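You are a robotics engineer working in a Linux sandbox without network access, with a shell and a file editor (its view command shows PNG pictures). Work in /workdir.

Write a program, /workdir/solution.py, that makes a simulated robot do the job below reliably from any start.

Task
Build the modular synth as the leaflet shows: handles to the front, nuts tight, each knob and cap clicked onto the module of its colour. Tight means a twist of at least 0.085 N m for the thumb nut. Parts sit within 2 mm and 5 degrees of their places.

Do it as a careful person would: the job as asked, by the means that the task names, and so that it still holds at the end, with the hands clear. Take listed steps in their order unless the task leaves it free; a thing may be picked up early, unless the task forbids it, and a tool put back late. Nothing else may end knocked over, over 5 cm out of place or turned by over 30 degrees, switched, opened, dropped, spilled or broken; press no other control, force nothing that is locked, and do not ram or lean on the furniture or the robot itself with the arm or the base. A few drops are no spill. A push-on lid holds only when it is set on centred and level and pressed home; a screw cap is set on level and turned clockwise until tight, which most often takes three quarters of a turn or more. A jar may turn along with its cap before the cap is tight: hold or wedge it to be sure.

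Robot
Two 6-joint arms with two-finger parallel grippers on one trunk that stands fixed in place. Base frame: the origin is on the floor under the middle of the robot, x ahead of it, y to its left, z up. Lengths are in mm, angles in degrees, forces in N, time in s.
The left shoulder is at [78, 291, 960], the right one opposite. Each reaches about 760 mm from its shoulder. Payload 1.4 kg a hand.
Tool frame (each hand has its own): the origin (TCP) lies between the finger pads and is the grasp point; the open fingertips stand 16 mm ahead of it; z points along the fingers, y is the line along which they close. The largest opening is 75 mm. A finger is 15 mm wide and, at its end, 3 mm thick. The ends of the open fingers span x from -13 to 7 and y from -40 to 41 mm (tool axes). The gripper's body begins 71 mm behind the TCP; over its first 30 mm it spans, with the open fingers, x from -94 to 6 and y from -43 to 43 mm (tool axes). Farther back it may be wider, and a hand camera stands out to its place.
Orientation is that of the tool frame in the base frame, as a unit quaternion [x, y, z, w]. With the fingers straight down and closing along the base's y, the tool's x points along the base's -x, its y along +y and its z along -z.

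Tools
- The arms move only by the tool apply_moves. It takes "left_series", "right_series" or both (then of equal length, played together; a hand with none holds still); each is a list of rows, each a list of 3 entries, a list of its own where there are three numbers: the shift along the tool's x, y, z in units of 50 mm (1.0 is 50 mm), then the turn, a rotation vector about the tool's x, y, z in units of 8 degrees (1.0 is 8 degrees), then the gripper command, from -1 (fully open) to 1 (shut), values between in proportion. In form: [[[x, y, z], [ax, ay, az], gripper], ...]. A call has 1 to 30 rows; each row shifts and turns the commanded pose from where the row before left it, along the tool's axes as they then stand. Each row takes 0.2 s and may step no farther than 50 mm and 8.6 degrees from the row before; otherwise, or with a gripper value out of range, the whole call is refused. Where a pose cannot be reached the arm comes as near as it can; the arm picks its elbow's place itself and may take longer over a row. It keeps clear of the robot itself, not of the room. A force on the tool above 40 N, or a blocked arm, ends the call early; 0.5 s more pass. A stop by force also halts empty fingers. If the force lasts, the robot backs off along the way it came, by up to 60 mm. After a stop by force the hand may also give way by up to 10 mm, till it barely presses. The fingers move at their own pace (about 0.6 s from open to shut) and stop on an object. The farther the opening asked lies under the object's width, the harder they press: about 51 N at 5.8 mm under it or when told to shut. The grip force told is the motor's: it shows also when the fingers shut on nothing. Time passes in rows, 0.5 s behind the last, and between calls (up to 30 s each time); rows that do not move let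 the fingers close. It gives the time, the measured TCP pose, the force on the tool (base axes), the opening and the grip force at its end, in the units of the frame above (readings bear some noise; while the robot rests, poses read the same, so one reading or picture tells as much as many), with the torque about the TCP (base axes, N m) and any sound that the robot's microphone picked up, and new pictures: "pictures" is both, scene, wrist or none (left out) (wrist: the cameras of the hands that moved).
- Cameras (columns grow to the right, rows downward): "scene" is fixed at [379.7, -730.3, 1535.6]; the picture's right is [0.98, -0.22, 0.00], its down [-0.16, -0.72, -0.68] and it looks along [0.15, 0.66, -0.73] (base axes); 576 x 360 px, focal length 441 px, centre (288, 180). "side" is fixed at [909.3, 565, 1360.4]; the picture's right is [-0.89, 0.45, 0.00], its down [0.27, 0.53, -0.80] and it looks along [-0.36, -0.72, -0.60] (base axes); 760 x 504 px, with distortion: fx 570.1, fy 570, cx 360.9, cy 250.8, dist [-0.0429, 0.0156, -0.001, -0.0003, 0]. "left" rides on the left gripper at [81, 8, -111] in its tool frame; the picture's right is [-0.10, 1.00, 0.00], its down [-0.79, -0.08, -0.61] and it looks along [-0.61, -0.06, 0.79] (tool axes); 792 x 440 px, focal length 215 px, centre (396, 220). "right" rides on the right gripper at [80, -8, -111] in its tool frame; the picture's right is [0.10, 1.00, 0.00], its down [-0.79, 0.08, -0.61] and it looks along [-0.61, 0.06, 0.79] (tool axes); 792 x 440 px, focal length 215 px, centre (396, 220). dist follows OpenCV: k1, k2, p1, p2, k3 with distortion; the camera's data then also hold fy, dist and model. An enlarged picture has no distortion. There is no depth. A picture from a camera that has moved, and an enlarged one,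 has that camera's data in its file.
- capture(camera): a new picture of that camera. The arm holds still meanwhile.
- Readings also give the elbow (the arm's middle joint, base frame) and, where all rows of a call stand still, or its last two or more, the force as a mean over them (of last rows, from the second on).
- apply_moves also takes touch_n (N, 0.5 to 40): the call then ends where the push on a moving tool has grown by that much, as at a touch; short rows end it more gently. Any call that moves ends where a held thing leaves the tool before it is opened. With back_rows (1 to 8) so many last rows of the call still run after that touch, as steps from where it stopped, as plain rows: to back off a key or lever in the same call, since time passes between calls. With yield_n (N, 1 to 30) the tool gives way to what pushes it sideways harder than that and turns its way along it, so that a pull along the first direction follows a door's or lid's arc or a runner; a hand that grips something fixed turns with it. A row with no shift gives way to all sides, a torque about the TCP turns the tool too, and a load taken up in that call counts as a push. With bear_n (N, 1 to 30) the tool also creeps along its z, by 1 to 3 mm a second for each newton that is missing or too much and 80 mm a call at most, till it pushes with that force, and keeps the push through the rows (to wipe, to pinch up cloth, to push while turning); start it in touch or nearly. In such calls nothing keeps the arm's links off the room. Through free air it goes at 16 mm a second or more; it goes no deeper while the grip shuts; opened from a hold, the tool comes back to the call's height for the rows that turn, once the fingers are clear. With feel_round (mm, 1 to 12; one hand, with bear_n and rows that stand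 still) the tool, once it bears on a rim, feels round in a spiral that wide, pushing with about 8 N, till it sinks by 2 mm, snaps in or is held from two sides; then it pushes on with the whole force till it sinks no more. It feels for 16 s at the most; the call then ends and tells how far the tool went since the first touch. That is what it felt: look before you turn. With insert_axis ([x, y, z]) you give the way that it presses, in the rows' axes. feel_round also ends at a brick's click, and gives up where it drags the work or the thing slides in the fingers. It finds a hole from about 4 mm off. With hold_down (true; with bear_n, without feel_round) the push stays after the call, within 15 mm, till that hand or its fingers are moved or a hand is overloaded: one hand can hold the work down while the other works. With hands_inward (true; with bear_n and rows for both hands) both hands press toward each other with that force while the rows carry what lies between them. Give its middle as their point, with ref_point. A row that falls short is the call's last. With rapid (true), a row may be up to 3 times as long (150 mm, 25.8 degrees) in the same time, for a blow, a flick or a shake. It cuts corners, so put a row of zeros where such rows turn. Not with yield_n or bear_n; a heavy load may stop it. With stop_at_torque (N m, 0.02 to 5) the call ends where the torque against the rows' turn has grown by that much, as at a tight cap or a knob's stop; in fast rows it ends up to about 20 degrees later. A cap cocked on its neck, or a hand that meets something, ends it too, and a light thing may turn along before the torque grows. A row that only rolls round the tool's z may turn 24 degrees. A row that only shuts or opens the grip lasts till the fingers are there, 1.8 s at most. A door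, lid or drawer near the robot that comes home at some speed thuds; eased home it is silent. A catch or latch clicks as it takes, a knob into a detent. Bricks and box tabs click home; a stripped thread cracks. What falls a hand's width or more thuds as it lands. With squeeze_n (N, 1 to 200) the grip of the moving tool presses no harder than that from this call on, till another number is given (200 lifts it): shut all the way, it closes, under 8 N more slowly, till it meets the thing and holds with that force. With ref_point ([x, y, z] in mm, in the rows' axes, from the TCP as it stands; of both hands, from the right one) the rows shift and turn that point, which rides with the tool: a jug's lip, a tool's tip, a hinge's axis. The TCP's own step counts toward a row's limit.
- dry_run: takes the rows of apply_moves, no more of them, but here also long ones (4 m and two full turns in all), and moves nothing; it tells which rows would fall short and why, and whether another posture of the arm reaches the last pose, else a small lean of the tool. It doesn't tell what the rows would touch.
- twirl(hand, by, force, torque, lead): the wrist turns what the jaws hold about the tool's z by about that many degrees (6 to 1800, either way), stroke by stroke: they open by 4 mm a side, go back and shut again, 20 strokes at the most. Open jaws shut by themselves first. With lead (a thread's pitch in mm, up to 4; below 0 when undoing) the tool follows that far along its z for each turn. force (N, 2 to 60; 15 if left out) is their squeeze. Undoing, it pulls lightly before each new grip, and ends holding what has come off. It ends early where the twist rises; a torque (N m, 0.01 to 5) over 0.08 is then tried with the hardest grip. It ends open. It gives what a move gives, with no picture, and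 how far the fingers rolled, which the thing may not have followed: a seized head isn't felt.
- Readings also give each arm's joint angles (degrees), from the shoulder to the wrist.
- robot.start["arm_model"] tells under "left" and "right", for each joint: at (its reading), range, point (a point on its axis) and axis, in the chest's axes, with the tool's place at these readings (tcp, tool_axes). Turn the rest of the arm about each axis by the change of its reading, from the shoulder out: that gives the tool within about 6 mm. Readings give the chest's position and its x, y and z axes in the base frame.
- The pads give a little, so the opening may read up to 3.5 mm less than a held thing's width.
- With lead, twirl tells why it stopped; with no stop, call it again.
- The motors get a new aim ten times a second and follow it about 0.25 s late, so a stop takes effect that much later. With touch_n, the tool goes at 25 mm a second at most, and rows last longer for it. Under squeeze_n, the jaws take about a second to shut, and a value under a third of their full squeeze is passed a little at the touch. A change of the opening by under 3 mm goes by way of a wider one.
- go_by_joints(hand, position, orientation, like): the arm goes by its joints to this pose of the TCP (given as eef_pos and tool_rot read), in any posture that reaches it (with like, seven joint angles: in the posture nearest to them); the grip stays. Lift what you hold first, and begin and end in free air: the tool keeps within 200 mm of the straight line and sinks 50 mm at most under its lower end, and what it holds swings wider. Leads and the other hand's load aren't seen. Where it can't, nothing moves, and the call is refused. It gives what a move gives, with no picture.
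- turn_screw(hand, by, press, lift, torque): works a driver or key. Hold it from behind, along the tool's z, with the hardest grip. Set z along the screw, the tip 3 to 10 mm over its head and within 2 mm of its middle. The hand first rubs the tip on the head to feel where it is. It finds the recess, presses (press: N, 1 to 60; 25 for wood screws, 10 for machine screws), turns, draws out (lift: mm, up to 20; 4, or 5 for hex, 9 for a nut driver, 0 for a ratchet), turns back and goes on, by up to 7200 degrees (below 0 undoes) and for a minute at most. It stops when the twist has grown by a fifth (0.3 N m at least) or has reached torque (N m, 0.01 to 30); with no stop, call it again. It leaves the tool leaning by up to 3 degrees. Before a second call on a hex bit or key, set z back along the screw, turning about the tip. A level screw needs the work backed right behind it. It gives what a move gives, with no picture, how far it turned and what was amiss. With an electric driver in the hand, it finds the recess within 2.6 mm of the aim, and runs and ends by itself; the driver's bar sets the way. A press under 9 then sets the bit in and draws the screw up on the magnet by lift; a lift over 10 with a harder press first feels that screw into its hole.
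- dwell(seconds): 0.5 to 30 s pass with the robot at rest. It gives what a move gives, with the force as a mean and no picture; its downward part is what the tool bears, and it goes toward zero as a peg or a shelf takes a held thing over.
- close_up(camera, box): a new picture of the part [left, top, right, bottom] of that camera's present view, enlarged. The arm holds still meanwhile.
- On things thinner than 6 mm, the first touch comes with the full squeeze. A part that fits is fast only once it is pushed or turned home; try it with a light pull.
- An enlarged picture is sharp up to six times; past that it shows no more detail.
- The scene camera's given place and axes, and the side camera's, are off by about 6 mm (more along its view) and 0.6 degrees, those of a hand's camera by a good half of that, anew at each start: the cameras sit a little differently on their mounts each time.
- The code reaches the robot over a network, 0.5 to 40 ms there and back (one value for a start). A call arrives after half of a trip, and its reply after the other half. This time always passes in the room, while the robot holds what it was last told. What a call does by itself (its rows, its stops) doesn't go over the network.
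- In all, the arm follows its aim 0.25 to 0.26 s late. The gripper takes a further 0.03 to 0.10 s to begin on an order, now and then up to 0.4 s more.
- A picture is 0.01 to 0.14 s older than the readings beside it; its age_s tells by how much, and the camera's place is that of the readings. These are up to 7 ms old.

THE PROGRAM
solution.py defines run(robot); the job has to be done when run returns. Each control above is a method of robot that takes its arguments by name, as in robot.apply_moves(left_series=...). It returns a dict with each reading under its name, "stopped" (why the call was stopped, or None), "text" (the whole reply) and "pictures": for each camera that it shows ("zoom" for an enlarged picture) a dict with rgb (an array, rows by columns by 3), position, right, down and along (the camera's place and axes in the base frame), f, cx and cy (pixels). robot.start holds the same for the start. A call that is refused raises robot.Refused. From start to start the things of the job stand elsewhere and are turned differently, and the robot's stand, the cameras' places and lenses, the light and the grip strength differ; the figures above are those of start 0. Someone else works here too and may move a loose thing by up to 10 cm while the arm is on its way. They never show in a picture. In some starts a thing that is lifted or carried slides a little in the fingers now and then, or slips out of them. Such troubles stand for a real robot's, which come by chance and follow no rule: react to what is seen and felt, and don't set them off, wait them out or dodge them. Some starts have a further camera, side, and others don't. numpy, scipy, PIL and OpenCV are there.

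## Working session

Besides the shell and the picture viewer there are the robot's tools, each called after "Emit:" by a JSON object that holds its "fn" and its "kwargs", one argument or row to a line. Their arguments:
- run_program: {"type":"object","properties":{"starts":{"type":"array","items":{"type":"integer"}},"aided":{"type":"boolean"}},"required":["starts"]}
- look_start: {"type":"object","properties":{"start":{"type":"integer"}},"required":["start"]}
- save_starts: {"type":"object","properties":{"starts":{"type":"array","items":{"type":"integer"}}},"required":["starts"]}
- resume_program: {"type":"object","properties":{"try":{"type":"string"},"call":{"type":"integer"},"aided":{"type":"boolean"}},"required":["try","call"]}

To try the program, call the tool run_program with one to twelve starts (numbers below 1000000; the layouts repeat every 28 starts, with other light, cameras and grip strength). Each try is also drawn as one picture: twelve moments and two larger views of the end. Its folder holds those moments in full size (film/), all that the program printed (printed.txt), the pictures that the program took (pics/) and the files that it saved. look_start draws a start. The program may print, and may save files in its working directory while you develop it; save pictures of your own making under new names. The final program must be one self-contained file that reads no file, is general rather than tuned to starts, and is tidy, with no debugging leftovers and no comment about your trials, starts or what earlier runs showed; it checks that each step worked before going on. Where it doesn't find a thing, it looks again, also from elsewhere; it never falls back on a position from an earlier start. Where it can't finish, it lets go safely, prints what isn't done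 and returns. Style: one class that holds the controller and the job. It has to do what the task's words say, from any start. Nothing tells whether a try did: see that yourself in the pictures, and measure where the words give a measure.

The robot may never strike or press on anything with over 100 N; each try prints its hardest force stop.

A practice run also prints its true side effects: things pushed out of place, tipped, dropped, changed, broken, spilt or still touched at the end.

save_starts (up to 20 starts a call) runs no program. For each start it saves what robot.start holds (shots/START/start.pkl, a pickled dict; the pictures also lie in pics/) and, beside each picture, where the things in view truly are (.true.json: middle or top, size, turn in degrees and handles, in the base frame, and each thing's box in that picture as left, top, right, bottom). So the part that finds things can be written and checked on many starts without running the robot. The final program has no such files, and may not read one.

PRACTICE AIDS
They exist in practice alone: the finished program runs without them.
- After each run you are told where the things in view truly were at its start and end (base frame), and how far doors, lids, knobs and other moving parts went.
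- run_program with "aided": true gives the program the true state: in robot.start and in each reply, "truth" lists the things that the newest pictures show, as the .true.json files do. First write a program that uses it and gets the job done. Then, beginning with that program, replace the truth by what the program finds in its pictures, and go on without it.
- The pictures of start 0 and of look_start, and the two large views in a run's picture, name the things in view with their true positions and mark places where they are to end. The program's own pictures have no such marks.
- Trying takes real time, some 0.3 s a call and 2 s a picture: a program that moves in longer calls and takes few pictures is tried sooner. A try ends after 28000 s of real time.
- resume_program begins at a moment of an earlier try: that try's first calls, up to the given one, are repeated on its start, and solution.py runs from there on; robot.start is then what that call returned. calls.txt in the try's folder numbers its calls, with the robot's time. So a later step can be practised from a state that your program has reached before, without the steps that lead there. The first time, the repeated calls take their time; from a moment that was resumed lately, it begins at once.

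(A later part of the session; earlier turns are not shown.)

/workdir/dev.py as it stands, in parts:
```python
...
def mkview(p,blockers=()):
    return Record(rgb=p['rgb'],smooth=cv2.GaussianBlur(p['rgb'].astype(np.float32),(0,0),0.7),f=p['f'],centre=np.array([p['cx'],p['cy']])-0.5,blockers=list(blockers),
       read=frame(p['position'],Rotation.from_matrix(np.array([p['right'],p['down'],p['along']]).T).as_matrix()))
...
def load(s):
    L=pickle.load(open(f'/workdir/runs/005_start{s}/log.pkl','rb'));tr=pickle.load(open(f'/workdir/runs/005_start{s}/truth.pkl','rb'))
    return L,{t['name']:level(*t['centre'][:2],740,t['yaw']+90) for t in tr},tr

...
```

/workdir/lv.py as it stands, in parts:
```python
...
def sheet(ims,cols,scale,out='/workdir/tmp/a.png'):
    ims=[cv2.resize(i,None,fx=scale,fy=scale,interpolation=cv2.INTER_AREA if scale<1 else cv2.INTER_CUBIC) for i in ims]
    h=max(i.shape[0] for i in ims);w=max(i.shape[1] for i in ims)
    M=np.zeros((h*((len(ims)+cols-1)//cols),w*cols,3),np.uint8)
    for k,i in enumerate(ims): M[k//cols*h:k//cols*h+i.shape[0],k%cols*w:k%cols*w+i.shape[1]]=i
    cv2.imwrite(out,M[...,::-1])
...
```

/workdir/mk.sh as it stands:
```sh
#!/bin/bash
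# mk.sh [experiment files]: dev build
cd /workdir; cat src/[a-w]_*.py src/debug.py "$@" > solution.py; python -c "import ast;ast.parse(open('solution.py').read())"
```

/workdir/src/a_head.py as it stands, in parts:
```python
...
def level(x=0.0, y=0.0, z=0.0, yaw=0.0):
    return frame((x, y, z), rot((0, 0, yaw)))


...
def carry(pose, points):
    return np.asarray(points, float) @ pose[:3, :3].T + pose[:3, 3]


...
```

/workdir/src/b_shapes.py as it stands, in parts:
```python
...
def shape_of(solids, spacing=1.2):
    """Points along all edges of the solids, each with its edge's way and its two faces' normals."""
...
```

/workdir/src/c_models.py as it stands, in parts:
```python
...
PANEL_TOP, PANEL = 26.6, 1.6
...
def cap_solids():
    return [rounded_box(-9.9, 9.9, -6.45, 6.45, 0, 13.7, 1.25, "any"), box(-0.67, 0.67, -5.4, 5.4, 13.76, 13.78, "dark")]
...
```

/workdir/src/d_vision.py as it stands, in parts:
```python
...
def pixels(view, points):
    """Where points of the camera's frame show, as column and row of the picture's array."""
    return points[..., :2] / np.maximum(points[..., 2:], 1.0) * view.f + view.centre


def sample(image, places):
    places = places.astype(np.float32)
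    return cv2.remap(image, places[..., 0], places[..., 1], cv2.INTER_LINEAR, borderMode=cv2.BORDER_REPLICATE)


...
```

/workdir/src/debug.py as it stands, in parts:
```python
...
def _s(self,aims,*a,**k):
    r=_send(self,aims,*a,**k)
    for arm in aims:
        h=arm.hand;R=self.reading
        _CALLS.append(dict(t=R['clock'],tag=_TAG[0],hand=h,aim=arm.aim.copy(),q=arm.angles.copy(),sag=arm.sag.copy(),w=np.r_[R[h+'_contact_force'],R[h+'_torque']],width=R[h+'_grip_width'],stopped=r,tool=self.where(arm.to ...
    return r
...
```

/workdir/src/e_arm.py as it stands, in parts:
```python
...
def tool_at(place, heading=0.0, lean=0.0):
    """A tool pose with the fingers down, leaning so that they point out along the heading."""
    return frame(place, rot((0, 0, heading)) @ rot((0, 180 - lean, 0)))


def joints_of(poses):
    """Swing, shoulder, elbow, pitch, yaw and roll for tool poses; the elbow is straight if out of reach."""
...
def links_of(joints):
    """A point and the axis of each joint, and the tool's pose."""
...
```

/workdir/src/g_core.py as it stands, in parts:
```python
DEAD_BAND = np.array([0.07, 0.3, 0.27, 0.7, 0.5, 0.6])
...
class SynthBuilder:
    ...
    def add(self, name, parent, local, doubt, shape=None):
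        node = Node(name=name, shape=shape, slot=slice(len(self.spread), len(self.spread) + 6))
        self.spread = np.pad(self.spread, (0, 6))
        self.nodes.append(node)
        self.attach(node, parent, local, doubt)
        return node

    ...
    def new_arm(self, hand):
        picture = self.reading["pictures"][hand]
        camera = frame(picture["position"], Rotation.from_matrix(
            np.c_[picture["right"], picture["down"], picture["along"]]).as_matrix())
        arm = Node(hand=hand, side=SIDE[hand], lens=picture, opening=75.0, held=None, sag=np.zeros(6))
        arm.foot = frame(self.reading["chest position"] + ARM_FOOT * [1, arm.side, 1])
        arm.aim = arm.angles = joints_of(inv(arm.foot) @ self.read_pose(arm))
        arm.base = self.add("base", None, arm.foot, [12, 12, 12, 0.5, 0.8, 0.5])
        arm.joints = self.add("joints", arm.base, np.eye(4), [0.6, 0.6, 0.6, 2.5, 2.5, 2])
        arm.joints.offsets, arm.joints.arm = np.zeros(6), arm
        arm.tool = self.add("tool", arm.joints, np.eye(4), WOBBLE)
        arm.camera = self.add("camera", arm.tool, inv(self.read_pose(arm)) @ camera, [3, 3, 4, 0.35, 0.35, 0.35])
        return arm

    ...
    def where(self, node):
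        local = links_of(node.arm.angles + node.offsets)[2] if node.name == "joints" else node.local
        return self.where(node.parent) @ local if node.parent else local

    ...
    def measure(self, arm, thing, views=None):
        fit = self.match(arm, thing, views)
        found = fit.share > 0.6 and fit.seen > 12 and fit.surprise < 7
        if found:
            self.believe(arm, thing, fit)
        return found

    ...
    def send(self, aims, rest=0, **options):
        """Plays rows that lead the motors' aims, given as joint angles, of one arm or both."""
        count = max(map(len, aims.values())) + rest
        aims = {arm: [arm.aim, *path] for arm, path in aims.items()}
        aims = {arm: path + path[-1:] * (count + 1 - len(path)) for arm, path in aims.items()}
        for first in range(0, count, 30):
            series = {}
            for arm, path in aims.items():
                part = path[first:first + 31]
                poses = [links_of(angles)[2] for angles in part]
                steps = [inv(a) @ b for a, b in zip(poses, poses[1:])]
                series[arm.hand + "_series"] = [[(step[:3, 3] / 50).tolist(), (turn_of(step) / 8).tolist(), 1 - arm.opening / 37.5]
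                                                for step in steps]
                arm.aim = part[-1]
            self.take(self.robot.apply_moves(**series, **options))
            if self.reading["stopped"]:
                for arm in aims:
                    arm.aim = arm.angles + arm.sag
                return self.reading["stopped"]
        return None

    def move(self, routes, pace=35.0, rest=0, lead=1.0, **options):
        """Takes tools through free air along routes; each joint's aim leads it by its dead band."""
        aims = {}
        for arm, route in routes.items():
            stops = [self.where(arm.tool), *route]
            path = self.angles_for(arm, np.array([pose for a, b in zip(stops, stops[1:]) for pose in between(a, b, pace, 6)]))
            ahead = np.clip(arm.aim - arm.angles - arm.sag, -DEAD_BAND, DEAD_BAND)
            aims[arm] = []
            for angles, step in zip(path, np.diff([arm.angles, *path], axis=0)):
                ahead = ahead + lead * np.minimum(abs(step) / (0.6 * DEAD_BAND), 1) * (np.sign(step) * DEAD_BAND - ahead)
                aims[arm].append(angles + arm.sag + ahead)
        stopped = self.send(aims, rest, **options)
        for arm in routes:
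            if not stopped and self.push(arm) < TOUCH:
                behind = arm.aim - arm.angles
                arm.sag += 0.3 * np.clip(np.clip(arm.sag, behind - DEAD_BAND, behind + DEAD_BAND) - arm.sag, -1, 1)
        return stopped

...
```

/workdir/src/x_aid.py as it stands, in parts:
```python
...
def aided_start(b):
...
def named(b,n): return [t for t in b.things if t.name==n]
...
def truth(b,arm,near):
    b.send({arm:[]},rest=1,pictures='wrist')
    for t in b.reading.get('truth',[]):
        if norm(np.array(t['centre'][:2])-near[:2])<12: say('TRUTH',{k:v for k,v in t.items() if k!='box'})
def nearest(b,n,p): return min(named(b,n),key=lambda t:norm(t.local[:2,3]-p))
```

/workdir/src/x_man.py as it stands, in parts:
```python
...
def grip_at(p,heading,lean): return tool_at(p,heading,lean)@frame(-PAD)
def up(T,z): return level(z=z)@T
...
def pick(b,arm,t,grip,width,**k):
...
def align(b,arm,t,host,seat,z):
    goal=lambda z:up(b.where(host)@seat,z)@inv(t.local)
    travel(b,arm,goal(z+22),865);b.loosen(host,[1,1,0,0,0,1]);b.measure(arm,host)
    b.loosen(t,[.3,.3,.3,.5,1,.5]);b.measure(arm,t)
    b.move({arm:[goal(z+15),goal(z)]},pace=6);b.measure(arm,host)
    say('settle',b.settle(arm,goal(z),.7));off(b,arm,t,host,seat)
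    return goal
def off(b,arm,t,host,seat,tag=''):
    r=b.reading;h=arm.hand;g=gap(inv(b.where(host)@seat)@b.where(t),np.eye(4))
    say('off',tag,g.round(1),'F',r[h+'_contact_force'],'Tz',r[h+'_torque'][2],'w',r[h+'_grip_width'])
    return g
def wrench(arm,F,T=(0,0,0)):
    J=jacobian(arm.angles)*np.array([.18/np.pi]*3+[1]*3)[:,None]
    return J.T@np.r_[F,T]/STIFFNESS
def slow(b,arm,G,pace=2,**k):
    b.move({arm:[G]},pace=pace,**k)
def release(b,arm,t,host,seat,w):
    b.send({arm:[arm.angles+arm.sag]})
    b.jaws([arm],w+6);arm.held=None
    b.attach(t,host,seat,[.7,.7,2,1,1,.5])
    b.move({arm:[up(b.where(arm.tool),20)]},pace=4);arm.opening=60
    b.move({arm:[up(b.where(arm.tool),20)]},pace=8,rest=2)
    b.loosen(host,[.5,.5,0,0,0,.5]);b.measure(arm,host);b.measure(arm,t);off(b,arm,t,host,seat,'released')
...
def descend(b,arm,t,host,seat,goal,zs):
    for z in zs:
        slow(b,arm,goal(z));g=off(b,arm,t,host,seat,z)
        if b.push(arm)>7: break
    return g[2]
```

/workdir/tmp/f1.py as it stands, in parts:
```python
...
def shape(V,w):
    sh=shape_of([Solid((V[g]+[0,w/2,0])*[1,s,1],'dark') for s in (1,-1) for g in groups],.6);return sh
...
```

```bash
cd /workdir && ls runs | tail -2; grep -v "#" runs/014*/o.txt | sed -e "s/'size.*'yaw'/yaw/" -e 's/ e \[.*//' -e "s/{'name': //" | cut -c1-230
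```

```text
013_start2
014_start2
332 turn0 left tcp [552.89 111.35 816.34] F [4.4, -2.6, 2.2] T [0.26, 0.63, 0.06] w 13.1 58.8
342 TRUTH 'thumb nut', 'centre': [551.0, 106.0, 804.0], yaw: 40.0, 'tilt': 0, 'foot_top_z': [797.0, 811.0]}
352 turn1 left tcp [554.65 118.3  813.52] F [7.8, -0.5, 1.1] T [0.16, 0.56, 0.07] w 13.7 58.9
361 TRUTH 'thumb nut', 'centre': [550.0, 107.0, 803.0], yaw: -77.0, 'tilt': 0, 'foot_top_z': [796.0, 810.0]}
370 turn2 left tcp [552.42 119.22 812.94] F [8.3, 0.0, 3.7] T [-0.05, 0.36, 0.08] w 13.2 59.1
380 TRUTH 'thumb nut', 'centre': [548.0, 109.0, 803.0], yaw: -176.0, 'tilt': 0, 'foot_top_z': [796.0, 810.0]}
389 turn3 left tcp [554.43 116.05 812.66] F [6.9, 0.4, 4.4] T [0.07, 0.5, 0.06] w 13.3 59.4
398 TRUTH 'thumb nut', 'centre': [551.0, 107.0, 803.0], yaw: 84.0, 'tilt': 0, 'foot_top_z': [796.0, 810.0]}
408 turn4 left tcp [554.76 119.69 810.76] F [8.5, -0.6, 3.3] T [0.11, 0.28, 0.18] w 13.8 59.0
418 TRUTH 'thumb nut', 'centre': [551.0, 106.0, 803.0], yaw: -36.0, 'tilt': 0, 'foot_top_z': [796.0, 810.0]}
427 turn5 left tcp [555.24 117.74 810.28] F [-1.4, 3.5, 0.8] T [0.12, 0.45, 0.18] w 13.3 59.1
441 STOPPED stopped in row 15 (left hand): the held thing left the tool; the commanded pose is now the measured one
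441 KEYS {'stopped in row 15 (left hand)': 'the held thing left the tool; the commanded pose is now the measured one'}
441 TEXT stopped in row 15 (left hand): the held thing left the tool; the commanded pose is now the measured one
441 turn6 left tcp [532.05 115.93 812.36] F [-2.3, 0.4, 1.5] T [-0.03, 0.04, -0.08] w 0.0 41.5
453 TRUTH 'thumb nut', 'centre': [554.0, 104.0, 802.0], yaw: -169.0, 'tilt': 0, 'foot_top_z': [795.0, 809.0]}
462 turn7 left tcp [550.9  117.46 814.91] F [7.8, -0.2, 2.2] T [-0.01, 0.07, 0.1] w 13.1 59.7
471 TRUTH 'thumb nut', 'centre': [551.0, 107.0, 802.0], yaw: 82.0, 'tilt': 0, 'foot_top_z': [795.0, 809.0]}
480 turn8 left tcp [549.48 120.45 811.42] F [10.1, -1.9, 4.1] T [0.27, 0.65, 0.12] w 13.9 58.8
488 TRUTH 'thumb nut', 'centre': [550.0, 108.0, 802.0], yaw: -41.0, 'tilt': 0, 'foot_top_z': [795.0, 809.0]}
498 turn9 left tcp [551.91 116.38 812.49] F [6.5, 0.9, 3.9] T [-0.01, 0.29, 0.08] w 14.0 58.8
507 TRUTH 'thumb nut', 'centre': [550.0, 108.0, 802.0], yaw: -150.0, 'tilt': 0, 'foot_top_z': [795.0, 809.0]}
516 turn10 left tcp [551.07 118.4  810.27] F [10.0, -1.5, 2.4] T [0.04, 0.38, 0.11] w 13.3 58.7
524 TRUTH 'thumb nut', 'centre': [552.0, 106.0, 802.0], yaw: 83.0, 'tilt': 0, 'foot_top_z': [795.0, 809.0]}
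533 turn11 left tcp [551.03 119.62 809.99] F [6.8, 0.6, 0.2] T [0.35, 0.49, 0.19] w 14.0 59.0
543 TRUTH 'thumb nut', 'centre': [552.0, 106.0, 801.0], yaw: -38.0, 'tilt': 0, 'foot_top_z': [794.0, 808.0]}
552 turn12 left tcp [550.97 120.73 809.04] F [-2.8, 4.1, 0.9] T [0.15, 0.23, 0.15] w 13.3 59.3
561 TRUTH 'thumb nut', 'centre': [552.0, 107.0, 801.0], yaw: -147.0, 'tilt': 0, 'foot_top_z': [794.0, 808.0]}
570 turn13 left tcp [551.85 120.02 808.88] F [4.1, 1.1, 4.0] T [0.16, 0.4, 0.18] w 13.8 58.9
580 TRUTH 'thumb nut', 'centre': [553.0, 105.0, 801.0], yaw: 94.0, 'tilt': 0, 'foot_top_z': [794.0, 808.0]}
590 turn14 left tcp [535.17 112.2  807.94] F [-4.3, 0.9, 4.6] T [0.04, -0.11, 0.02] w 0.0 45.2
604 TRUTH 'thumb nut', 'centre': [553.0, 106.0, 801.0], yaw: 93.0, 'tilt': 0, 'foot_top_z': [794.0, 808.0]}
614 turn15 left tcp [537.9  112.75 808.46] F [-1.8, 0.6, 5.6] T [-0.02, -0.1, 0.04] w 0.2 45.2
629 TRUTH 'thumb nut', 'centre': [553.0, 106.0, 801.0], yaw: 92.0, 'tilt': 0, 'foot_top_z': [794.0, 808.0]}
639 turn16 left tcp [537.31 113.42 808.14] F [1.9, -0.7, 6.3] T [0.04, -0.11, 0.0] w 0.1 45.3
654 TRUTH 'thumb nut', 'centre': [553.0, 106.0, 801.0], yaw: 89.0, 'tilt': 0, 'foot_top_z': [794.0, 808.0]}
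664 turn17 left tcp [535.65 116.46 808.12] F [-6.6, 1.6, 5.3] T [0.0, -0.13, 0.03] w 0.0 39.3
678 TRUTH 'thumb nut', 'centre': [553.0, 106.0, 801.0], yaw: 87.0, 'tilt': 0, 'foot_top_z': [794.0, 808.0]}
689 turn18 left tcp [533.45 117.04 808.14] F [-6.0, 1.7, 2.8] T [0.02, -0.11, 0.0] w 0.0 39.8
704 TRUTH 'thumb nut', 'centre': [553.0, 107.0, 801.0], yaw: 87.0, 'tilt': 0, 'foot_top_z': [794.0, 808.0]}
713 turn19 left tcp [531.95 118.92 808.65] F [3.2, -1.1, 4.7] T [0.03, -0.03, 0.01] w 0.0 40.4
728 TRUTH 'thumb nut', 'centre': [552.0, 107.0, 801.0], yaw: 85.0, 'tilt': 0, 'foot_top_z': [794.0, 808.0]}
738 turn20 left tcp [533.87 119.56 808.82] F [2.3, -1.3, 5.1] T [0.04, -0.11, 0.03] w 0.0 39.8
752 TRUTH 'thumb nut', 'centre': [552.0, 108.0, 801.0], yaw: 85.0, 'tilt': 0, 'foot_top_z': [794.0, 808.0]}
762 turn21 left tcp [532.3  121.26 808.96] F [3.3, -2.2, 6.1] T [0.05, -0.07, 0.02] w 0.1 40.7
777 TRUTH 'thumb nut', 'centre': [552.0, 108.0, 801.0], yaw: 83.0, 'tilt': 0, 'foot_top_z': [794.0, 808.0]}
787 turn22 left tcp [533.1  120.71 809.51] F [0.2, -0.6, 2.0] T [0.0, -0.07, 0.06] w 0.1 45.6
801 TRUTH 'thumb nut', 'centre': [552.0, 108.0, 801.0], yaw: 82.0, 'tilt': 0, 'foot_top_z': [794.0, 808.0]}
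811 turn23 left tcp [532.46 120.7  808.92] F [4.5, -2.0, 6.5] T [0.08, -0.03, 0.02] w 0.0 44.8
826 TRUTH 'thumb nut', 'centre': [552.0, 108.0, 801.0], yaw: 80.0, 'tilt': 0, 'foot_top_z': [794.0, 808.0]}
837 turn24 left tcp [533.35 122.65 809.13] F [4.2, -1.8, 5.8] T [0.01, -0.08, 0.03] w 0.0 45.3
851 TRUTH 'thumb nut', 'centre': [551.0, 109.0, 801.0], yaw: 79.0, 'tilt': 0, 'foot_top_z': [794.0, 808.0]}
862 turn25 left tcp [533.29 123.67 809.36] F [1.1, -0.7, 3.0] T [0.07, 0.0, 0.04] w 0.0 45.4
877 TRUTH 'thumb nut', 'centre': [551.0, 109.0, 801.0], yaw: 79.0, 'tilt': 0, 'foot_top_z': [794.0, 808.0]}
886 pull2 left tcp [503.44 119.79 810.42] F [7.5, -2.6, -0.9] T [0.02, 0.07, 0.04] w 17.9 58.4
887 TRUTH 'knob', 'centre': [515.0, 114.0, 805.0], yaw: -131.0, 'tilt': 0, 'foot_top_z': [797.0, 813.0]}
888 pull4 left tcp [503.76 119.16 812.46] F [6.0, -3.0, -2.5] T [0.04, 0.0, 0.07] w 17.9 59.1
889 TRUTH 'knob', 'centre': [516.0, 114.0, 807.0], yaw: -131.0, 'tilt': 0, 'foot_top_z': [799.0, 815.0]}
890 pull6 left tcp [504.36 118.58 818.53] F [7.3, -3.2, -2.1] T [-0.01, 0.05, 0.03] w 17.9 59.5
891 TRUTH 'knob', 'centre': [516.0, 113.0, 813.0], yaw: -131.0, 'tilt': 1, 'foot_top_z': [805.0, 821.0]}
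892 pull8 left tcp [504.58 118.89 818.64] F [6.7, -3.3, -0.1] T [0.09, -0.01, 0.0] w 17.9 58.7
893 TRUTH 'knob', 'centre': [516.0, 113.0, 813.0], yaw: -131.0, 'tilt': 1, 'foot_top_z': [805.0, 822.0]}
```

```bash
cd /workdir && grep "#" runs/014*/o.txt | head -22 | cut -c1-200; python lv.py 014 3 0.5 0 6.0 12.0 14.0 15 16
```

```text
301   #0 left fingers share 0.71 seen 254 sur 2.5 d [-5.5  5.   4.9 -0.2  0.1  0.2]
301   #1 right fingers share 0.78 seen 280 sur 0.8 d [ 2.  -0.4 -0.2 -0.2 -0.1  0. ]
303   #2 left fingers share 0.73 seen 316 sur 2.5 d [-0.2  0.1  0.1  0.1 -0.2 -0.1]
303   #3 right fingers share 0.80 seen 301 sur 3.1 d [-0.6 -0.3  0.5  0.   0.   0.2]
304   #4 left fingers share 0.81 seen 190 sur 3.6 d [ 0.6 -0.2 -0.7  0.   0.1  0. ]
304   #5 right fingers share 0.82 seen 202 sur 1.3 d [ 0.1  0.  -0.1  0.1  0.  -0.1]
304   #6 left case share 0.77 seen 765 sur 1.2 d [ -7.8  11.9 -13.3   2.2   1.6  -0.5]
304   #7 left case share 0.82 seen 812 sur 1.3 d [-0.3  0.3  0.2  0.1  0.   0. ]
304   #8 left board share 0.77 seen 389 sur 1.1 d [-0.3 -0.1  0.5 -0.1  0.  -0. ]
304   #9 right case share 0.79 seen 711 sur 1.5 d [-12.1  -5.6 -10.2  -1.6   1.5   2.2]
304   #10 right case share 0.84 seen 644 sur 0.1 d [-0.1 -0.   0.1  0.   0.   0. ]
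304   #11 right board share 0.90 seen 463 sur 3.1 d [ 1.3  0.3 -1.1  0.  -0.  -0. ]
313   #12 left case share 0.88 seen 1899 sur 2.2 d [ 2.8 -2.3  3.9 -0.1 -0.5 -0.1]
317   #13 left case share 0.90 seen 2020 sur 1.2 d [-0.1  0.  -0.7  0.2 -0.1 -0.2]
320   #14 left case share 0.88 seen 940 sur 3.4 d [-0.1 -0.2  2.6  0.2  0.7  0.1]
320   #15 left nut share 0.94 seen 227 sur 1.1 d [-0.5 -0.2  0.5  0.  -0.   0. ]
341   #16 left nut share 0.96 seen 197 sur 6.4 d [ 5.5 -4.7  0.8  0.1  0.1  0.1]
360   #17 left nut share 0.96 seen 208 sur 2.9 d [ 2.3 -1.8 -0.1  0.1  0.  -0.1]
379   #18 left nut share 0.99 seen 248 sur 0.8 d [ 0.1 -0.1 -0.7  0.1  0.  -0.1]
398   #19 left nut share 0.96 seen 200 sur 3.4 d [ 2.7 -2.  -0.6  0.1  0.   0.1]
417   #20 left nut share 0.97 seen 198 sur 3.5 d [ 2.4 -2.3 -0.7  0.1  0.   0. ]
436   #21 left nut share 0.92 seen 178 sur 6.5 d [ 5.1 -3.7 -0.5  0.1  0.   0. ]
```

View /workdir/tmp/a.png

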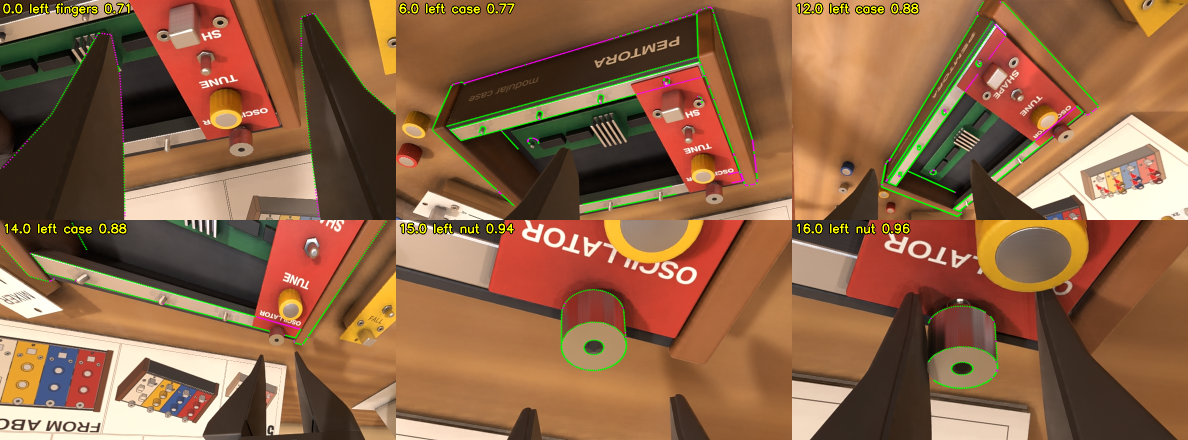

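```bash
cd /workdir && cat > tmp/s3.py <<'E'
exec(open('dev.py').read())
C=pickle.load(open('runs/014_start2/calls.pkl','rb'))
for c in C[7:22]: print(round(c['t']),c['q'].round(0),c['aim']-c['q'],c['sag'],c['w'])
C=pickle.load(open('runs/013_start2/calls.pkl','rb'))
for c in C[-22:-8]: print(round(c['t']),c['q'].round(0),c['aim']-c['q'],c['sag'],c['w'])
E
python tmp/s3.py
```

```text
304 [-22.   0. 106.  60.   1.   2.] [-0.04 -0.24  0.57 -0.25 -0.45 -0.3 ] [ 0.    0.1  -0.14  0.3  -0.05 -0.07] [-3.8   0.8  -2.    0.04 -0.03  0.06]
304 [ 22.   1. 106.  58.  -1.  -2.] [-0.07 -0.27 -0.3  -0.22 -0.19 -0.6 ] [ 0.    0.   -0.02  0.    0.   -0.04] [ 0.9  -0.3   1.    0.02  0.08  0.03]
310 [-19. -22. 117.  73.   4.  20.] [ 0.03 -0.5  -0.46  0.81  0.61  0.39] [ 0.    0.   -0.02  0.    0.   -0.04] [ 0.9   0.5  -1.9  -0.07 -0.02 -0.05]
313 [-36.  36.  74.  63.  -3. -24.] [ 0.02  0.19  0.15 -0.01 -0.69 -0.83] [ 0.    0.1  -0.14  0.3  -0.05 -0.07] [-5.    4.5  -1.5   0.01 -0.08  0.04]
317 [-35.  26.  91.  51.  28.  60.] [-0.1   0.44 -0.13  0.18  0.7   0.86] [ 0.    0.1  -0.13  0.3  -0.09 -0.12] [-4.5   4.   -0.8  -0.06  0.04 -0.07]
320 [-22.  61.  42.  65.  13.  38.] [-0.09 -0.23  0.9  -1.16 -0.68 -0.55] [-0.01  0.11 -0.13  0.3  -0.   -0.01] [2.   0.5  1.2  0.   0.01 0.03]
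323 [-23.  62.  47.  60.  13.  38.] [ 0.06  0.53  0.09 -0.8  -0.8  -0.32] [-0.01  0.1   0.1   0.07 -0.06 -0.01] [-0.1   0.5   2.5   0.04  0.05  0.02]
324 [-23.  62.  47.  60.  13.  38.] [-0.03  0.42  0.23 -0.76 -0.68 -0.23] [-0.01  0.14  0.1   0.02 -0.13 -0.01] [-9.1   5.2   1.9  -0.03 -0.09  0.03]
332 [-21.  77.  16.  84. -16. -82.] [ 0.08  1.63 -2.61  3.91 -0.97 -0.61] [-0.01  0.14  0.1   0.02 -0.13 -0.01] [ 4.4  -2.6   2.2   0.26  0.63  0.06]
333 [-20.  77.  18.  84. -16. -83.] [-0.03  1.87 -3.78  4.01 -0.7   0.2 ] [-0.01  0.44 -0.2   0.32 -0.23 -0.01] [ 3.8  -1.7  -1.7   0.08 -0.02  0.03]
341 [-23.  63.  46.  60.  12.  38.] [0.09 0.21 0.3  0.23 0.79 0.53] [-0.01  0.44 -0.2   0.32 -0.23 -0.01] [-8.1   2.9  -0.2  -0.09  0.05 -0.07]
342 [-23.  63.  47.  60.  13.  38.] [ 0.06  0.26 -0.21  0.52  0.56  0.1 ] [ 0.    0.44 -0.13  0.32 -0.08 -0.01] [ 5.5  -2.9   0.9  -0.04  0.04 -0.06]
343 [-23.  63.  46.  60.  12.  39.] [ 0.11  0.08  0.15  0.91  1.08 -0.29] [ 0.    0.44 -0.13  0.32 -0.08 -0.01] [-7.7   2.7  -0.7  -0.08  0.02 -0.09]
352 [-20.  75.  21.  81. -15. -82.] [-0.16  3.76 -7.04  7.06 -2.4  -0.48] [ 0.    0.44 -0.13  0.32 -0.08 -0.01] [ 7.8  -0.5   1.1   0.16  0.56  0.07]
352 [-20.  77.  16.  84. -16. -83.] [-0.1   2.37 -2.06  4.05 -1.19 -0.05] [-0.03  0.74 -0.43  0.62 -0.38 -0.01] [ 0.1  -0.1  10.6   0.05  0.07  0.05]
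241 [-23.  62.  48.  58.  13.  37.] [-0.11 -2.77  0.75  0.91  0.77  0.29] [-0.08 -2.06 -0.31  1.31 -0.09 -0.51] [-8.5   3.9   1.9  -0.07 -0.02 -0.07]
242 [-23.  62.  48.  58.  13.  37.] [-0.04 -2.59  0.35  1.27  0.66 -0.57] [-0.08 -2.18 -0.07  1.31  0.02 -0.45] [-8.7   4.4   1.6  -0.11 -0.01 -0.08]
248 [-21.  64.  44.  62. -12. -51.] [-0.15 -2.35 -0.21  2.24 -0.37 -1.84] [-0.08 -2.18 -0.07  1.31  0.02 -0.45] [ 6.1  -1.3   5.2   0.05  0.14  0.1 ]
248 [-21.  64.  44.  62. -13. -52.] [-0.19 -2.41 -0.06  2.56 -0.29 -1.21] [-0.08 -2.18 -0.07  1.31  0.02 -0.45] [ 6.8  -3.1   4.8   0.05  0.04  0.08]
253 [-22.  62.  48.  58.  13.  37.] [-0.19 -2.87  0.99  0.74  0.64 -0.04] [-0.08 -2.18 -0.07  1.31  0.02 -0.45] [-10.     3.6    2.4   -0.09  -0.02  -0.02]
254 [-23.  62.  48.  58.  13.  37.] [-0.15 -2.99  1.23  0.85  0.86 -0.3 ] [-0.1  -2.3   0.16  1.31  0.06 -0.45] [-5.1   2.2   1.9  -0.13  0.01 -0.08]
259 [-20.  65.  43.  63. -13. -52.] [-0.28 -3.03  1.19  1.4  -0.09 -1.3 ] [-0.1  -2.3   0.16  1.31  0.06 -0.45] [-9.8   2.8  -0.5  -0.05 -0.1   0.09]
261 [-20.  64.  44.  63. -13. -52.] [-0.23 -2.78  0.68  1.51 -0.   -1.17] [-0.13 -2.43  0.39  1.31  0.06 -0.52] [ 6.2  -2.8   5.8   0.04  0.1   0.05]
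265 [-23.  62.  48.  59.  13.  36.] [-0.15 -2.84  0.96  0.23  0.79  0.54] [-0.13 -2.43  0.39  1.31  0.06 -0.52] [-6.1   2.1   2.5  -0.07 -0.01 -0.05]
266 [-23.  62.  48.  58.  13.  37.] [-0.12 -2.86  0.92  0.87  0.96 -0.39] [-0.13 -2.46  0.48  1.2   0.13 -0.38] [-8.3   4.2   1.7  -0.13 -0.07 -0.05]
271 [-21.  64.  45.  63. -12. -52.] [-0.24 -2.46  0.1   1.88 -0.54 -1.42] [-0.13 -2.46  0.48  1.2   0.13 -0.38] [-9.1   3.1   0.9  -0.02  0.12  0.07]
272 [-21.  64.  44.  63. -12. -52.] [-0.24 -2.82  0.77  1.39 -0.44 -1.  ] [-0.14 -2.46  0.45  1.2   0.08 -0.51] [-9.7   3.8   1.2   0.   -0.02  0.03]
277 [-22.  61.  50.  57.  13.  36.] [-0.32 -1.9  -0.89  1.94  0.97  0.43] [-0.14 -2.46  0.45  1.2   0.08 -0.51] [-5.9   2.9   2.1  -0.11 -0.03 -0.08]
278 [-23.  62.  49.  58.  13.  37.] [-0.18 -2.43  0.15  1.46  0.9  -0.52] [-0.17 -2.38  0.15  1.21  0.19 -0.41] [-8.8   3.7   0.1  -0.09 -0.03 -0.07]
```

```bash
cd /workdir
cat > tmp/v2.py <<'E'
exec(open('dev.py').read())
L,T,tr=load(2)
print([(i,e.get('tag'),e.get('cam')) for i,e in enumerate(L)][:40])
E
python tmp/v2.py
```

```text
[(0, 'hand left', 'scene'), (1, 'hand left', 'side'), (2, 'hand right', 'scene'), (3, 'hand right', 'side'), (4, 'power board', 'scene'), (5, 'oscillator module', 'scene'), (6, 'mixer module', 'scene'), (7, 'filter module', 'scene'), (8, 'synth case', 'scene'), (9, 'synth case', 'scene'), (10, 'power board', 'side'), (11, 'oscillator module', 'side'), (12, 'mixer module', 'side'), (13, 'filter module', 'side'), (14, 'synth case', 'side'), (15, 'synth case', 'side'), (16, 'tips', 'left'), (17, 'tips', 'right'), (18, 'tips', 'left'), (19, 'tips', 'right'), (20, 'tips', 'left'), (21, 'tips', 'right'), (22, 'tips', 'left'), (23, 'tips', 'right'), (24, 'wide', 'left'), (25, 'tile', 'left'), (26, 'tile', 'left'),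 (27, 'tile', 'left'), (28, 'tile', 'left'), (29, 'tile', 'left'), (30, 'tile', 'left'), (31, 'wide', 'right'), (32, 'tile', 'right'), (33, 'tile', 'right'), (34, 'tile', 'right'), (35, 'tile', 'right'), (36, 'tile', 'right'), (37, 'tile', 'right'), (38, 'wide', 'left'), (39, 'tile', 'left')]
```

```bash
cd /workdir && cat > tmp/v2.py <<'E'
exec(open('dev.py').read())
def ortho(v,z=740,x=(220,820),y=(-560,560),s=.7):
    X,Y=np.meshgrid(np.arange(x[1],x[0],-1/s),np.arange(y[1],y[0],-1/s),indexing='ij')
    P=carry(inv(v.read),np.stack([X,Y,0*X+z],-1));p=pixels(v,P)
    ok=(p>1).all(-1)&(p<np.array(v.rgb.shape[1::-1])-2).all(-1)
    return sample(v.rgb,p),ok
ims=[]
for s in (2,9):
  L,T,tr=load(s)
  for i0 in (24,31):
    im,ok=ortho(mkview(L[i0]))
    for k in range(1,7):
        a,ok=ortho(mkview(L[i0+k]));im[ok]=a[ok]
    ims.append(im)
sheet(ims,2,1)
E
python tmp/v2.py
```

```text
(no output)
```

View /workdir/tmp/a.png

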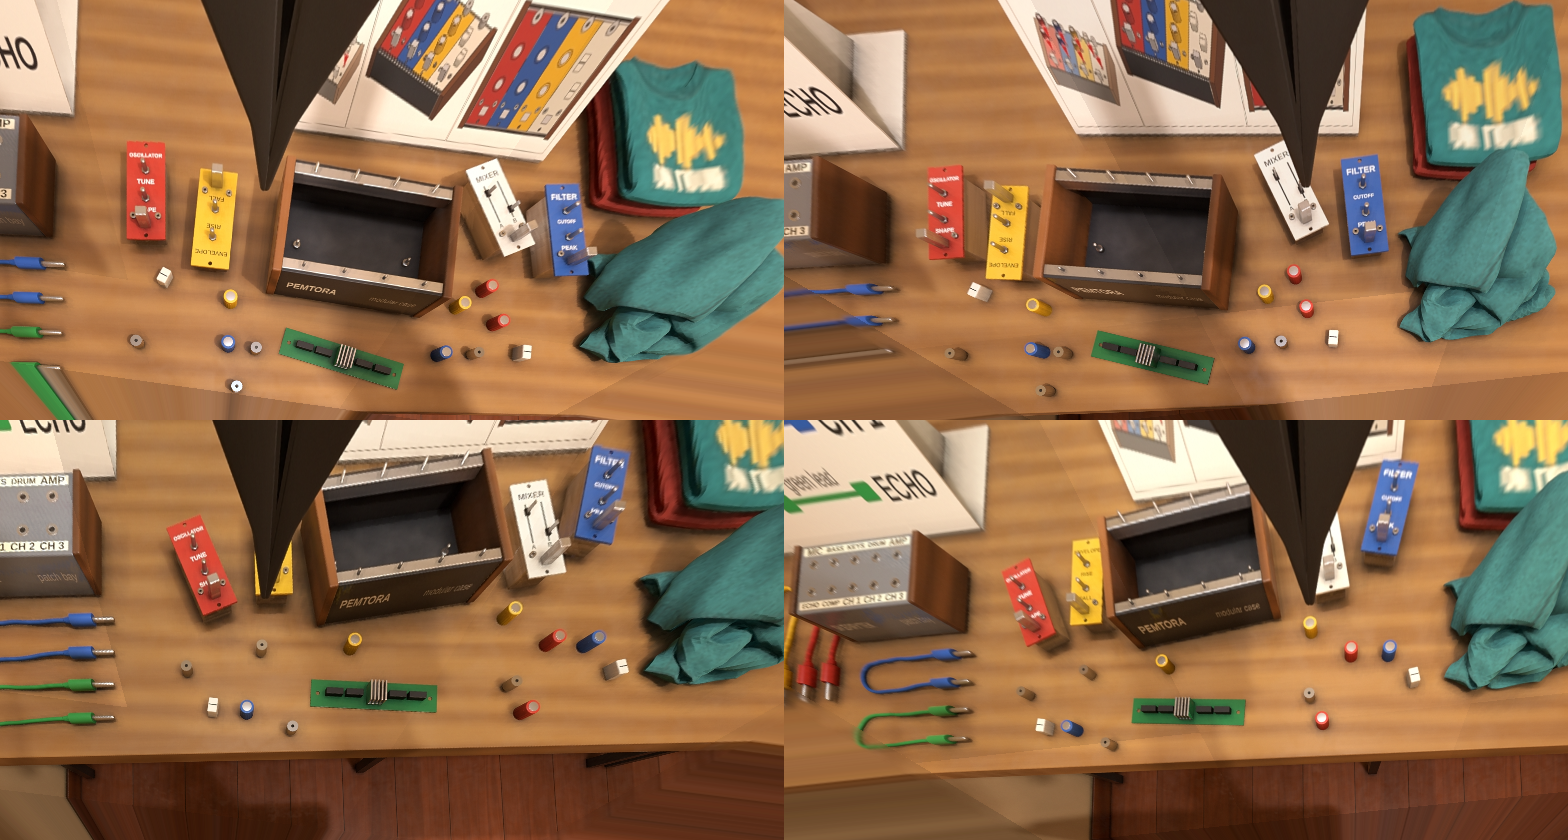

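```bash
cd /workdir && python - <<'E'
s=open('src/g_core.py').read()
s=s.replace(", held=None, sag=np.zeros(6))",", held=None)").replace("arm.aim = arm.angles + arm.sag","arm.aim = arm.angles")
s=s.replace("arm.aim - arm.angles - arm.sag","arm.aim - arm.angles").replace("angles + arm.sag + ahead","angles + ahead")
s=s.replace("""                behind = arm.aim - arm.angles
                arm.sag += 0.3 * np.clip(np.clip(arm.sag, behind - DEAD_BAND, behind + DEAD_BAND) - arm.sag, -1, 1)
""","""                likely = np.clip(arm.aim, arm.angles - DEAD_BAND, arm.angles + DEAD_BAND)
                arm.aim = arm.aim + 0.4 * np.clip(likely - arm.aim, -1, 1)
""")
open('src/g_core.py','w').write(s)
for f in ('src/debug.py','src/x_man.py'):
    s=open(f).read().replace("sag=arm.sag.copy(),","").replace("+arm.sag","");open(f,'w').write(s)
E
cat >> src/x_man.py <<'E'
def press(b,arm,t,host,seat,Fs):
    q=arm.angles.copy();z0=links_of(q)[2][2,3]
    for F in Fs:
        a=joints_of(up(links_of(q)[2],links_of(arm.angles)[2][2,3]-z0))+wrench(arm,[0,0,-F])
        b.send({arm:list(np.linspace(arm.aim,a,5)[1:])},rest=2);off(b,arm,t,host,seat,f'press{F}');truth(b,arm,b.where(t)[:3,3])
E
cat > tmp/x6.py <<'E'
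def experiment(b):
    aided_start(b);L,R=b.arms;case=b.case
    b.move({R:[tool_at([230,-360,1000],0,15)]})
    for G in (tool_at([400,60,900],-60,10),tool_at([420,100,900],30,30)): b.move({L:[G]},rest=1);b.measure(L,case)
    host=named(b,'yellow module')[0]
    t=nearest(b,'any knob',(403,214));pick(b,L,t,grip_at([0,0,11],0,11),19)
    seat=level(26,0,PANEL_TOP+2,180);goal=align(b,L,t,host,seat,15)
    descend(b,L,t,host,seat,goal,(12,9,6,3,0))
    press(b,L,t,host,seat,(6,10,15,20,26,32));b.measure(L,t)
    b.send({L:[L.angles]})
    for z in (2,4): slow(b,L,goal(z));off(b,L,t,host,seat,'pull')
    release(b,L,t,host,seat,19)
    b.move({L:[tool_at([230,360,1000],0,15)]})
    for G in (tool_at([400,-60,900],60,10),tool_at([420,-100,900],-30,30)): b.move({R:[G]},rest=1);b.measure(R,case)
    host=named(b,'white module')[0]
    t=b.add('cap',b.table,level(343,-214,0,-3),[5,5,0,0,0,6],shape_of(cap_solids(),.5));b.things.append(t)
    pick(b,R,t,grip_at([0,0,10],0,11),13)
    seat=level(24,11,PANEL_TOP+2);goal=align(b,R,t,host,seat,13)
    descend(b,R,t,host,seat,goal,(10,8,6,3,0))
    press(b,R,t,host,seat,(6,10,15,20,26,32));b.measure(R,t)
    b.send({R:[R.angles]})
    for z in (2,4): slow(b,R,goal(z));off(b,R,t,host,seat,'pull')
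    release(b,R,t,host,seat,13)
E
./mk.sh src/x_aid.py src/x_man.py tmp/x6.py
```

```text
(no output)
```

Emit:
{"fn": "run_program", "kwargs": {
  "starts": [2],
  "aided": true
}}

```text
start 2: the program ran to its end; ended at 125 s after 140 calls; force stops 0; side effects: none; picture: runs/015_start2/film.png
truly, at the start (base frame, mm): synth case middle [475.0, 42.0, 770.0], turned -97.0 degrees; power board middle [326.0, 52.0, 747.0], turned -106.0 degrees; oscillator module middle [535.0, 327.0, 763.0], turned -88.0 degrees; filter module middle [510.0, -260.0, 763.0], turned -86.0 degrees; envelope module middle [500.0, 237.0, 763.0], turned 86.0 degrees; mixer module middle [537.0, -162.0, 763.0], turned -66.0 degrees; thumb nut middle [336.0, -140.0, 747.0], turned 125.0 degrees; thumb nut middle [339.0, 340.0, 747.0], turned 122.0 degrees; thumb nut middle [334.0, 178.0, 747.0], turned 95.0 degrees; thumb nut middle [280.0, 204.0, 747.0], turned 122.0 degrees; knob middle [383.0, -176.0, 748.0], turned -108.0 degrees; knob middle [433.0, -161.0, 748.0], turned -62.0 degrees; knob middle [334.0, -90.0, 748.0], turned -74.0 degrees; knob middle [340.0, 216.0, 748.0], turned 128.0 degrees; knob middle [403.0, 214.0, 748.0], turned -110.0 degrees; knob middle [406.0, -119.0, 748.0], turned -69.0 degrees
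truly, at the end (base frame, mm): synth case middle [475.0, 42.0, 770.0], turned -97.0 degrees; power board middle [326.0, 52.0, 747.0], turned -106.0 degrees; oscillator module middle [535.0, 327.0, 763.0], turned -88.0 degrees; filter module middle [510.0, -260.0, 763.0], turned -86.0 degrees; envelope module middle [498.0, 236.0, 763.0], turned 85.0 degrees; mixer module middle [538.0, -162.0, 763.0], turned -66.0 degrees; thumb nut middle [336.0, -140.0, 747.0], turned 125.0 degrees; thumb nut middle [339.0, 340.0, 747.0], turned 122.0 degrees; thumb nut middle [334.0, 178.0, 747.0], turned 95.0 degrees; thumb nut middle [280.0, 204.0, 747.0], turned 122.0 degrees; knob middle [383.0, -176.0, 748.0], turned -108.0 degrees; knob middle [433.0, -161.0, 748.0], turned -62.0 degrees; knob middle [334.0, -90.0, 748.0], turned -74.0 degrees; knob middle [340.0, 216.0, 748.0], turned 128.0 degrees; knob middle [472.0, 239.0, 777.0], turned -116.0 degrees; knob middle [406.0, -119.0, 748.0], turned -69.0 degrees
```

```bash
cd /workdir && tail -n +15 runs/015*/o.txt | sed -e "s/'size.*'yaw'/yaw/" -e 's/ e \[.*//' -e "s/{'name': //" | cut -c1-200
```

```text
14   #12 left case share 0.96 seen 2229 sur 1.9 d [ 0.8 -2.   3.6 -0.1 -0.2 -0.3]
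19   #13 left case share 0.92 seen 2308 sur 1.8 d [-0.2 -2.  -0.1  0.  -0.1 -0.3]
22   #14 left any knob share 0.96 seen 212 sur 1.5 d [-0.8  0.5  1.8  0.  -0.   0.1]
24   #15 left any knob share 0.93 seen 237 sur 2.1 d [ 0.1  1.1  0.6 -0.1  0.1  0.1]
26 settle 2
27 pre left tcp [403.56 213.28 757.61] F [-4.2, 0.3, 1.7] T [0.05, 0.02, 0.03] w 39.4 0.1
28 shut left tcp [403.66 213.28 756.91] F [-3.6, 1.1, 2.1] T [0.07, 0.0, 0.09] w 17.9 59.3
28   #16 left any knob share 0.91 seen 169 sur 1.3 d [ 0.4 -0.6 -0.1  0.8  0.6  0.2]
29   #17 left any knob share 0.93 seen 172 sur 0.6 d [ 0.1 -0.1 -0.2 -0.3  0.2  0.2]
29 in hand [ 0.5   0.06 -1.94 -0.38 -0.86 -0.5 ]
31   #18 left yellow module share 0.90 seen 258 sur 1.0 d [ 0.4 -0.4  0.5  0.   0.1 -0.6]
31   #19 left any knob share 0.94 seen 173 sur 0.4 d [ 0.1 -0.  -0.1 -0.1 -0.1  0.2]
33   #20 left yellow module share 0.95 seen 290 sur 2.5 d [-0.2 -0.9  0.2  0.1  0.  -0.1]
35 settle 3
35 off  [-0.1  0.2 14.1  0.1 -0.1  0.1] F [4.3, -0.8, -1.8] Tz -0.04 w 17.9
36 off 12 [ 0.   0.3 10.3 -0.  -0.1  0.1] F [-4.1, 1.0, 1.2] Tz -0.04 w 17.9
37 off 9 [ 0.1  0.9  7.3 -0.  -0.2  0.2] F [-0.4, 0.3, 1.6] Tz -0.05 w 17.9
38 off 6 [ 0.5 -0.2  5.3 -0.  -0.3  0.1] F [-1.6, 0.7, 2.4] Tz -0.03 w 17.9
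39 off 3 [ 0.5  0.5  1.8 -0.  -0.2  0.2] F [-6.6, 2.0, 1.6] Tz 0.04 w 17.9
40 KEYS {'heard': 'snap'}
40 TEXT heard: snap
40 off 0 [-0.  -0.4 -0.3 -0.1 -0.3 -0.1] F [0.9, 0.7, 7.7] Tz 0.06 w 17.9
41 off press6 [-0.1 -0.3 -0.2 -0.1 -0.2 -0.1] F [2.8, 0.1, 6.5] Tz -0.01 w 17.9
42 TRUTH 'knob', 'centre': [474.0, 238.0, 777.0], yaw: -116.0, 'tilt': 1, 'foot_top_z': [769.0, 785.0]}
44 off press10 [-0.2 -0.3 -0.5 -0.1 -0.4 -0.1] F [4.3, -0.2, 10.0] Tz 0.03 w 17.9
45 TRUTH 'knob', 'centre': [474.0, 238.0, 777.0], yaw: -116.0, 'tilt': 1, 'foot_top_z': [769.0, 785.0]}
46 off press15 [-0.4 -0.1 -0.7 -0.1 -0.3 -0.1] F [3.1, -1.7, 12.7] Tz 0.0 w 17.9
47 TRUTH 'knob', 'centre': [474.0, 238.0, 777.0], yaw: -116.0, 'tilt': 1, 'foot_top_z': [769.0, 785.0]}
49 off press20 [-0.5  0.8 -1.5 -0.  -0.2  0.1] F [-4.1, 0.2, 17.0] Tz 0.01 w 17.9
50 TRUTH 'knob', 'centre': [474.0, 238.0, 777.0], yaw: -116.0, 'tilt': 1, 'foot_top_z': [769.0, 785.0]}
51 off press26 [-0.9  0.  -2.  -0.1 -0.3  0. ] F [-0.2, -0.3, 22.4] Tz 0.04 w 17.9
52 TRUTH 'knob', 'centre': [474.0, 238.0, 777.0], yaw: -116.0, 'tilt': 1, 'foot_top_z': [769.0, 785.0]}
54 off press32 [-1.9  0.3 -3.  -0.   0.   0.1] F [-1.7, 0.7, 26.1] Tz 0.01 w 17.9
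55 TRUTH 'knob', 'centre': [474.0, 238.0, 777.0], yaw: -116.0, 'tilt': 1, 'foot_top_z': [769.0, 785.0]}
55   #21 left any knob share 0.98 seen 130 sur 0.7 d [ 0.1 -0.  -0.1 -0.   0.1  0.1]
56 off pull [-1.2  0.4  1.3  0.   0.1  0.2] F [-1.0, -0.4, -2.2] Tz -0.03 w 17.9
58 off pull [-0.7  1.   3.  -0.   0.2  0. ] F [-0.9, -0.3, -3.7] Tz 0.03 w 17.9
62   #22 left yellow module share 0.94 seen 377 sur 2.8 d [-1.2  1.9  1.2  0.  -0.1  0.1]
62   #23 left any knob share 0.94 seen 216 sur 0.5 d [-0.1  0.   0.7 -0.1 -0.3  0. ]
62 off released [-0.1  0.   0.7 -0.  -0.3  0. ] F [0.6, -1.1, -3.0] Tz 0.03 w 59.6
68   #24 right case share 0.86 seen 1919 sur 1.5 d [-0.1  1.6  2.8  0.3 -0.2  0.1]
73   #25 right case share 0.87 seen 2058 sur 2.4 d [-0.4  1.9 -1.5 -0.2 -0.2  0.2]
76   #26 right cap share 0.98 seen 182 sur 2.0 d [-6.   0.4  1.7  0.   0.2 -3.9]
78   #27 right cap share 0.99 seen 199 sur 1.3 d [ 0.4  0.6 -0.3 -0.2  0.1  0.1]
81 settle 3
82 pre right tcp [ 337.33 -212.78  756.25] F [0.0, -1.0, 2.0] T [0.04, 0.1, 0.06] w 32.8 0.0
83 shut right tcp [ 337.53 -212.68  755.94] F [-0.4, -1.5, 2.9] T [0.04, 0.03, 0.06] w 12.1 58.7
83   #28 right cap share 0.95 seen 115 sur 1.3 d [ 0.7  0.3 -0.2 -0.3 -0.2  0.2]
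84   #29 right cap share 0.89 seen 107 sur 1.1 d [ 0.1  0.  -0.4  0.   1.5  0.1]
84 in hand [-1.28 -0.14 -1.61  0.44 -1.52 -0.13]
87   #30 right white module share 0.93 seen 1552 sur 2.8 d [ 1.4 -1.3  3.4  0.4 -0.1 -0.1]
87   #31 right cap share 0.90 seen 111 sur 1.5 d [-0.3 -0.2  0.5  0.6 -0.6 -0.2]
90   #32 right white module share 0.89 seen 1355 sur 8.7 d [ 0.1 -3.1 -0.5 -0.  -0.1 -0.3]
96 settle -1
96 off  [ 1.9  1.  14.  -0.3 -0.2  0. ] F [-9.5, -4.0, 0.5] Tz 0.04 w 12.1
97 off 10 [ 3.  -0.4 13.  -0.3 -0.4 -0.1] F [-6.6, -1.0, 0.5] Tz 0.01 w 12.1
98 off 8 [ 2.8 -0.4 10.  -0.3 -0.4 -0.1] F [-2.5, -0.5, 0.4] Tz 0.01 w 12.1
99 off 6 [ 3.1 -0.1  8.8 -0.3 -0.7 -0.1] F [8.2, 1.9, 5.5] Tz 0.03 w 12.1
101 off 3 [ 2.7  0.3  7.1 -0.4 -0.8  0. ] F [4.0, 1.0, 13.0] Tz 0.02 w 12.1
102 off press6 [ 3.2 -0.2  7.8 -0.3 -0.9 -0.1] F [7.2, 1.8, 9.5] Tz 0.02 w 12.1
105 off press10 [ 3.   0.7  7.4 -0.4 -0.9  0. ] F [6.1, 2.6, 11.8] Tz -0.02 w 12.1
108 off press15 [ 2.7  0.8  6.5 -0.4 -0.8  0. ] F [-6.5, -2.2, 12.0] Tz -0.01 w 12.1
110 off press20 [ 2.5  1.3  5.8 -0.4 -0.6  0.1] F [2.3, 0.3, 18.7] Tz 0.04 w 12.1
112 off press26 [ 2.2  1.5  4.5 -0.4 -0.7  0.1] F [-3.6, -2.0, 22.5] Tz 0.0 w 12.1
115 off press32 [ 0.4  1.   2.2 -0.2 -0.1  0. ] F [1.4, 0.4, 27.4] Tz 0.04 w 12.1
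116   #33 right cap share 0.98 seen 125 sur 1.5 d [-0.4 -0.2  0.4  0.   0.1  0.1]
118 off pull [ 3.8 -0.6  6.9 -0.3 -0.6 -0. ] F [-4.8, -1.6, 11.9] Tz 0.02 w 12.1
119 off pull [ 4.5 -0.8  8.6 -0.3 -0.8 -0. ] F [6.2, 1.8, 7.6] Tz 0.04 w 12.1
125   #34 right white module share 0.95 seen 1476 sur 2.6 d [ 2.3 -0.   1.5 -0.  -0.1 -0.2]
125   #35 right cap share 0.33 seen 56 sur 8.3 d [-3.6  4.2 -2.1 -2.2 -1.6 -0.1]
125 off released [-0.  0.  0.  0.  0. -0.] F [7.4, 2.6, -1.1] Tz 0.04 w 59.8
```

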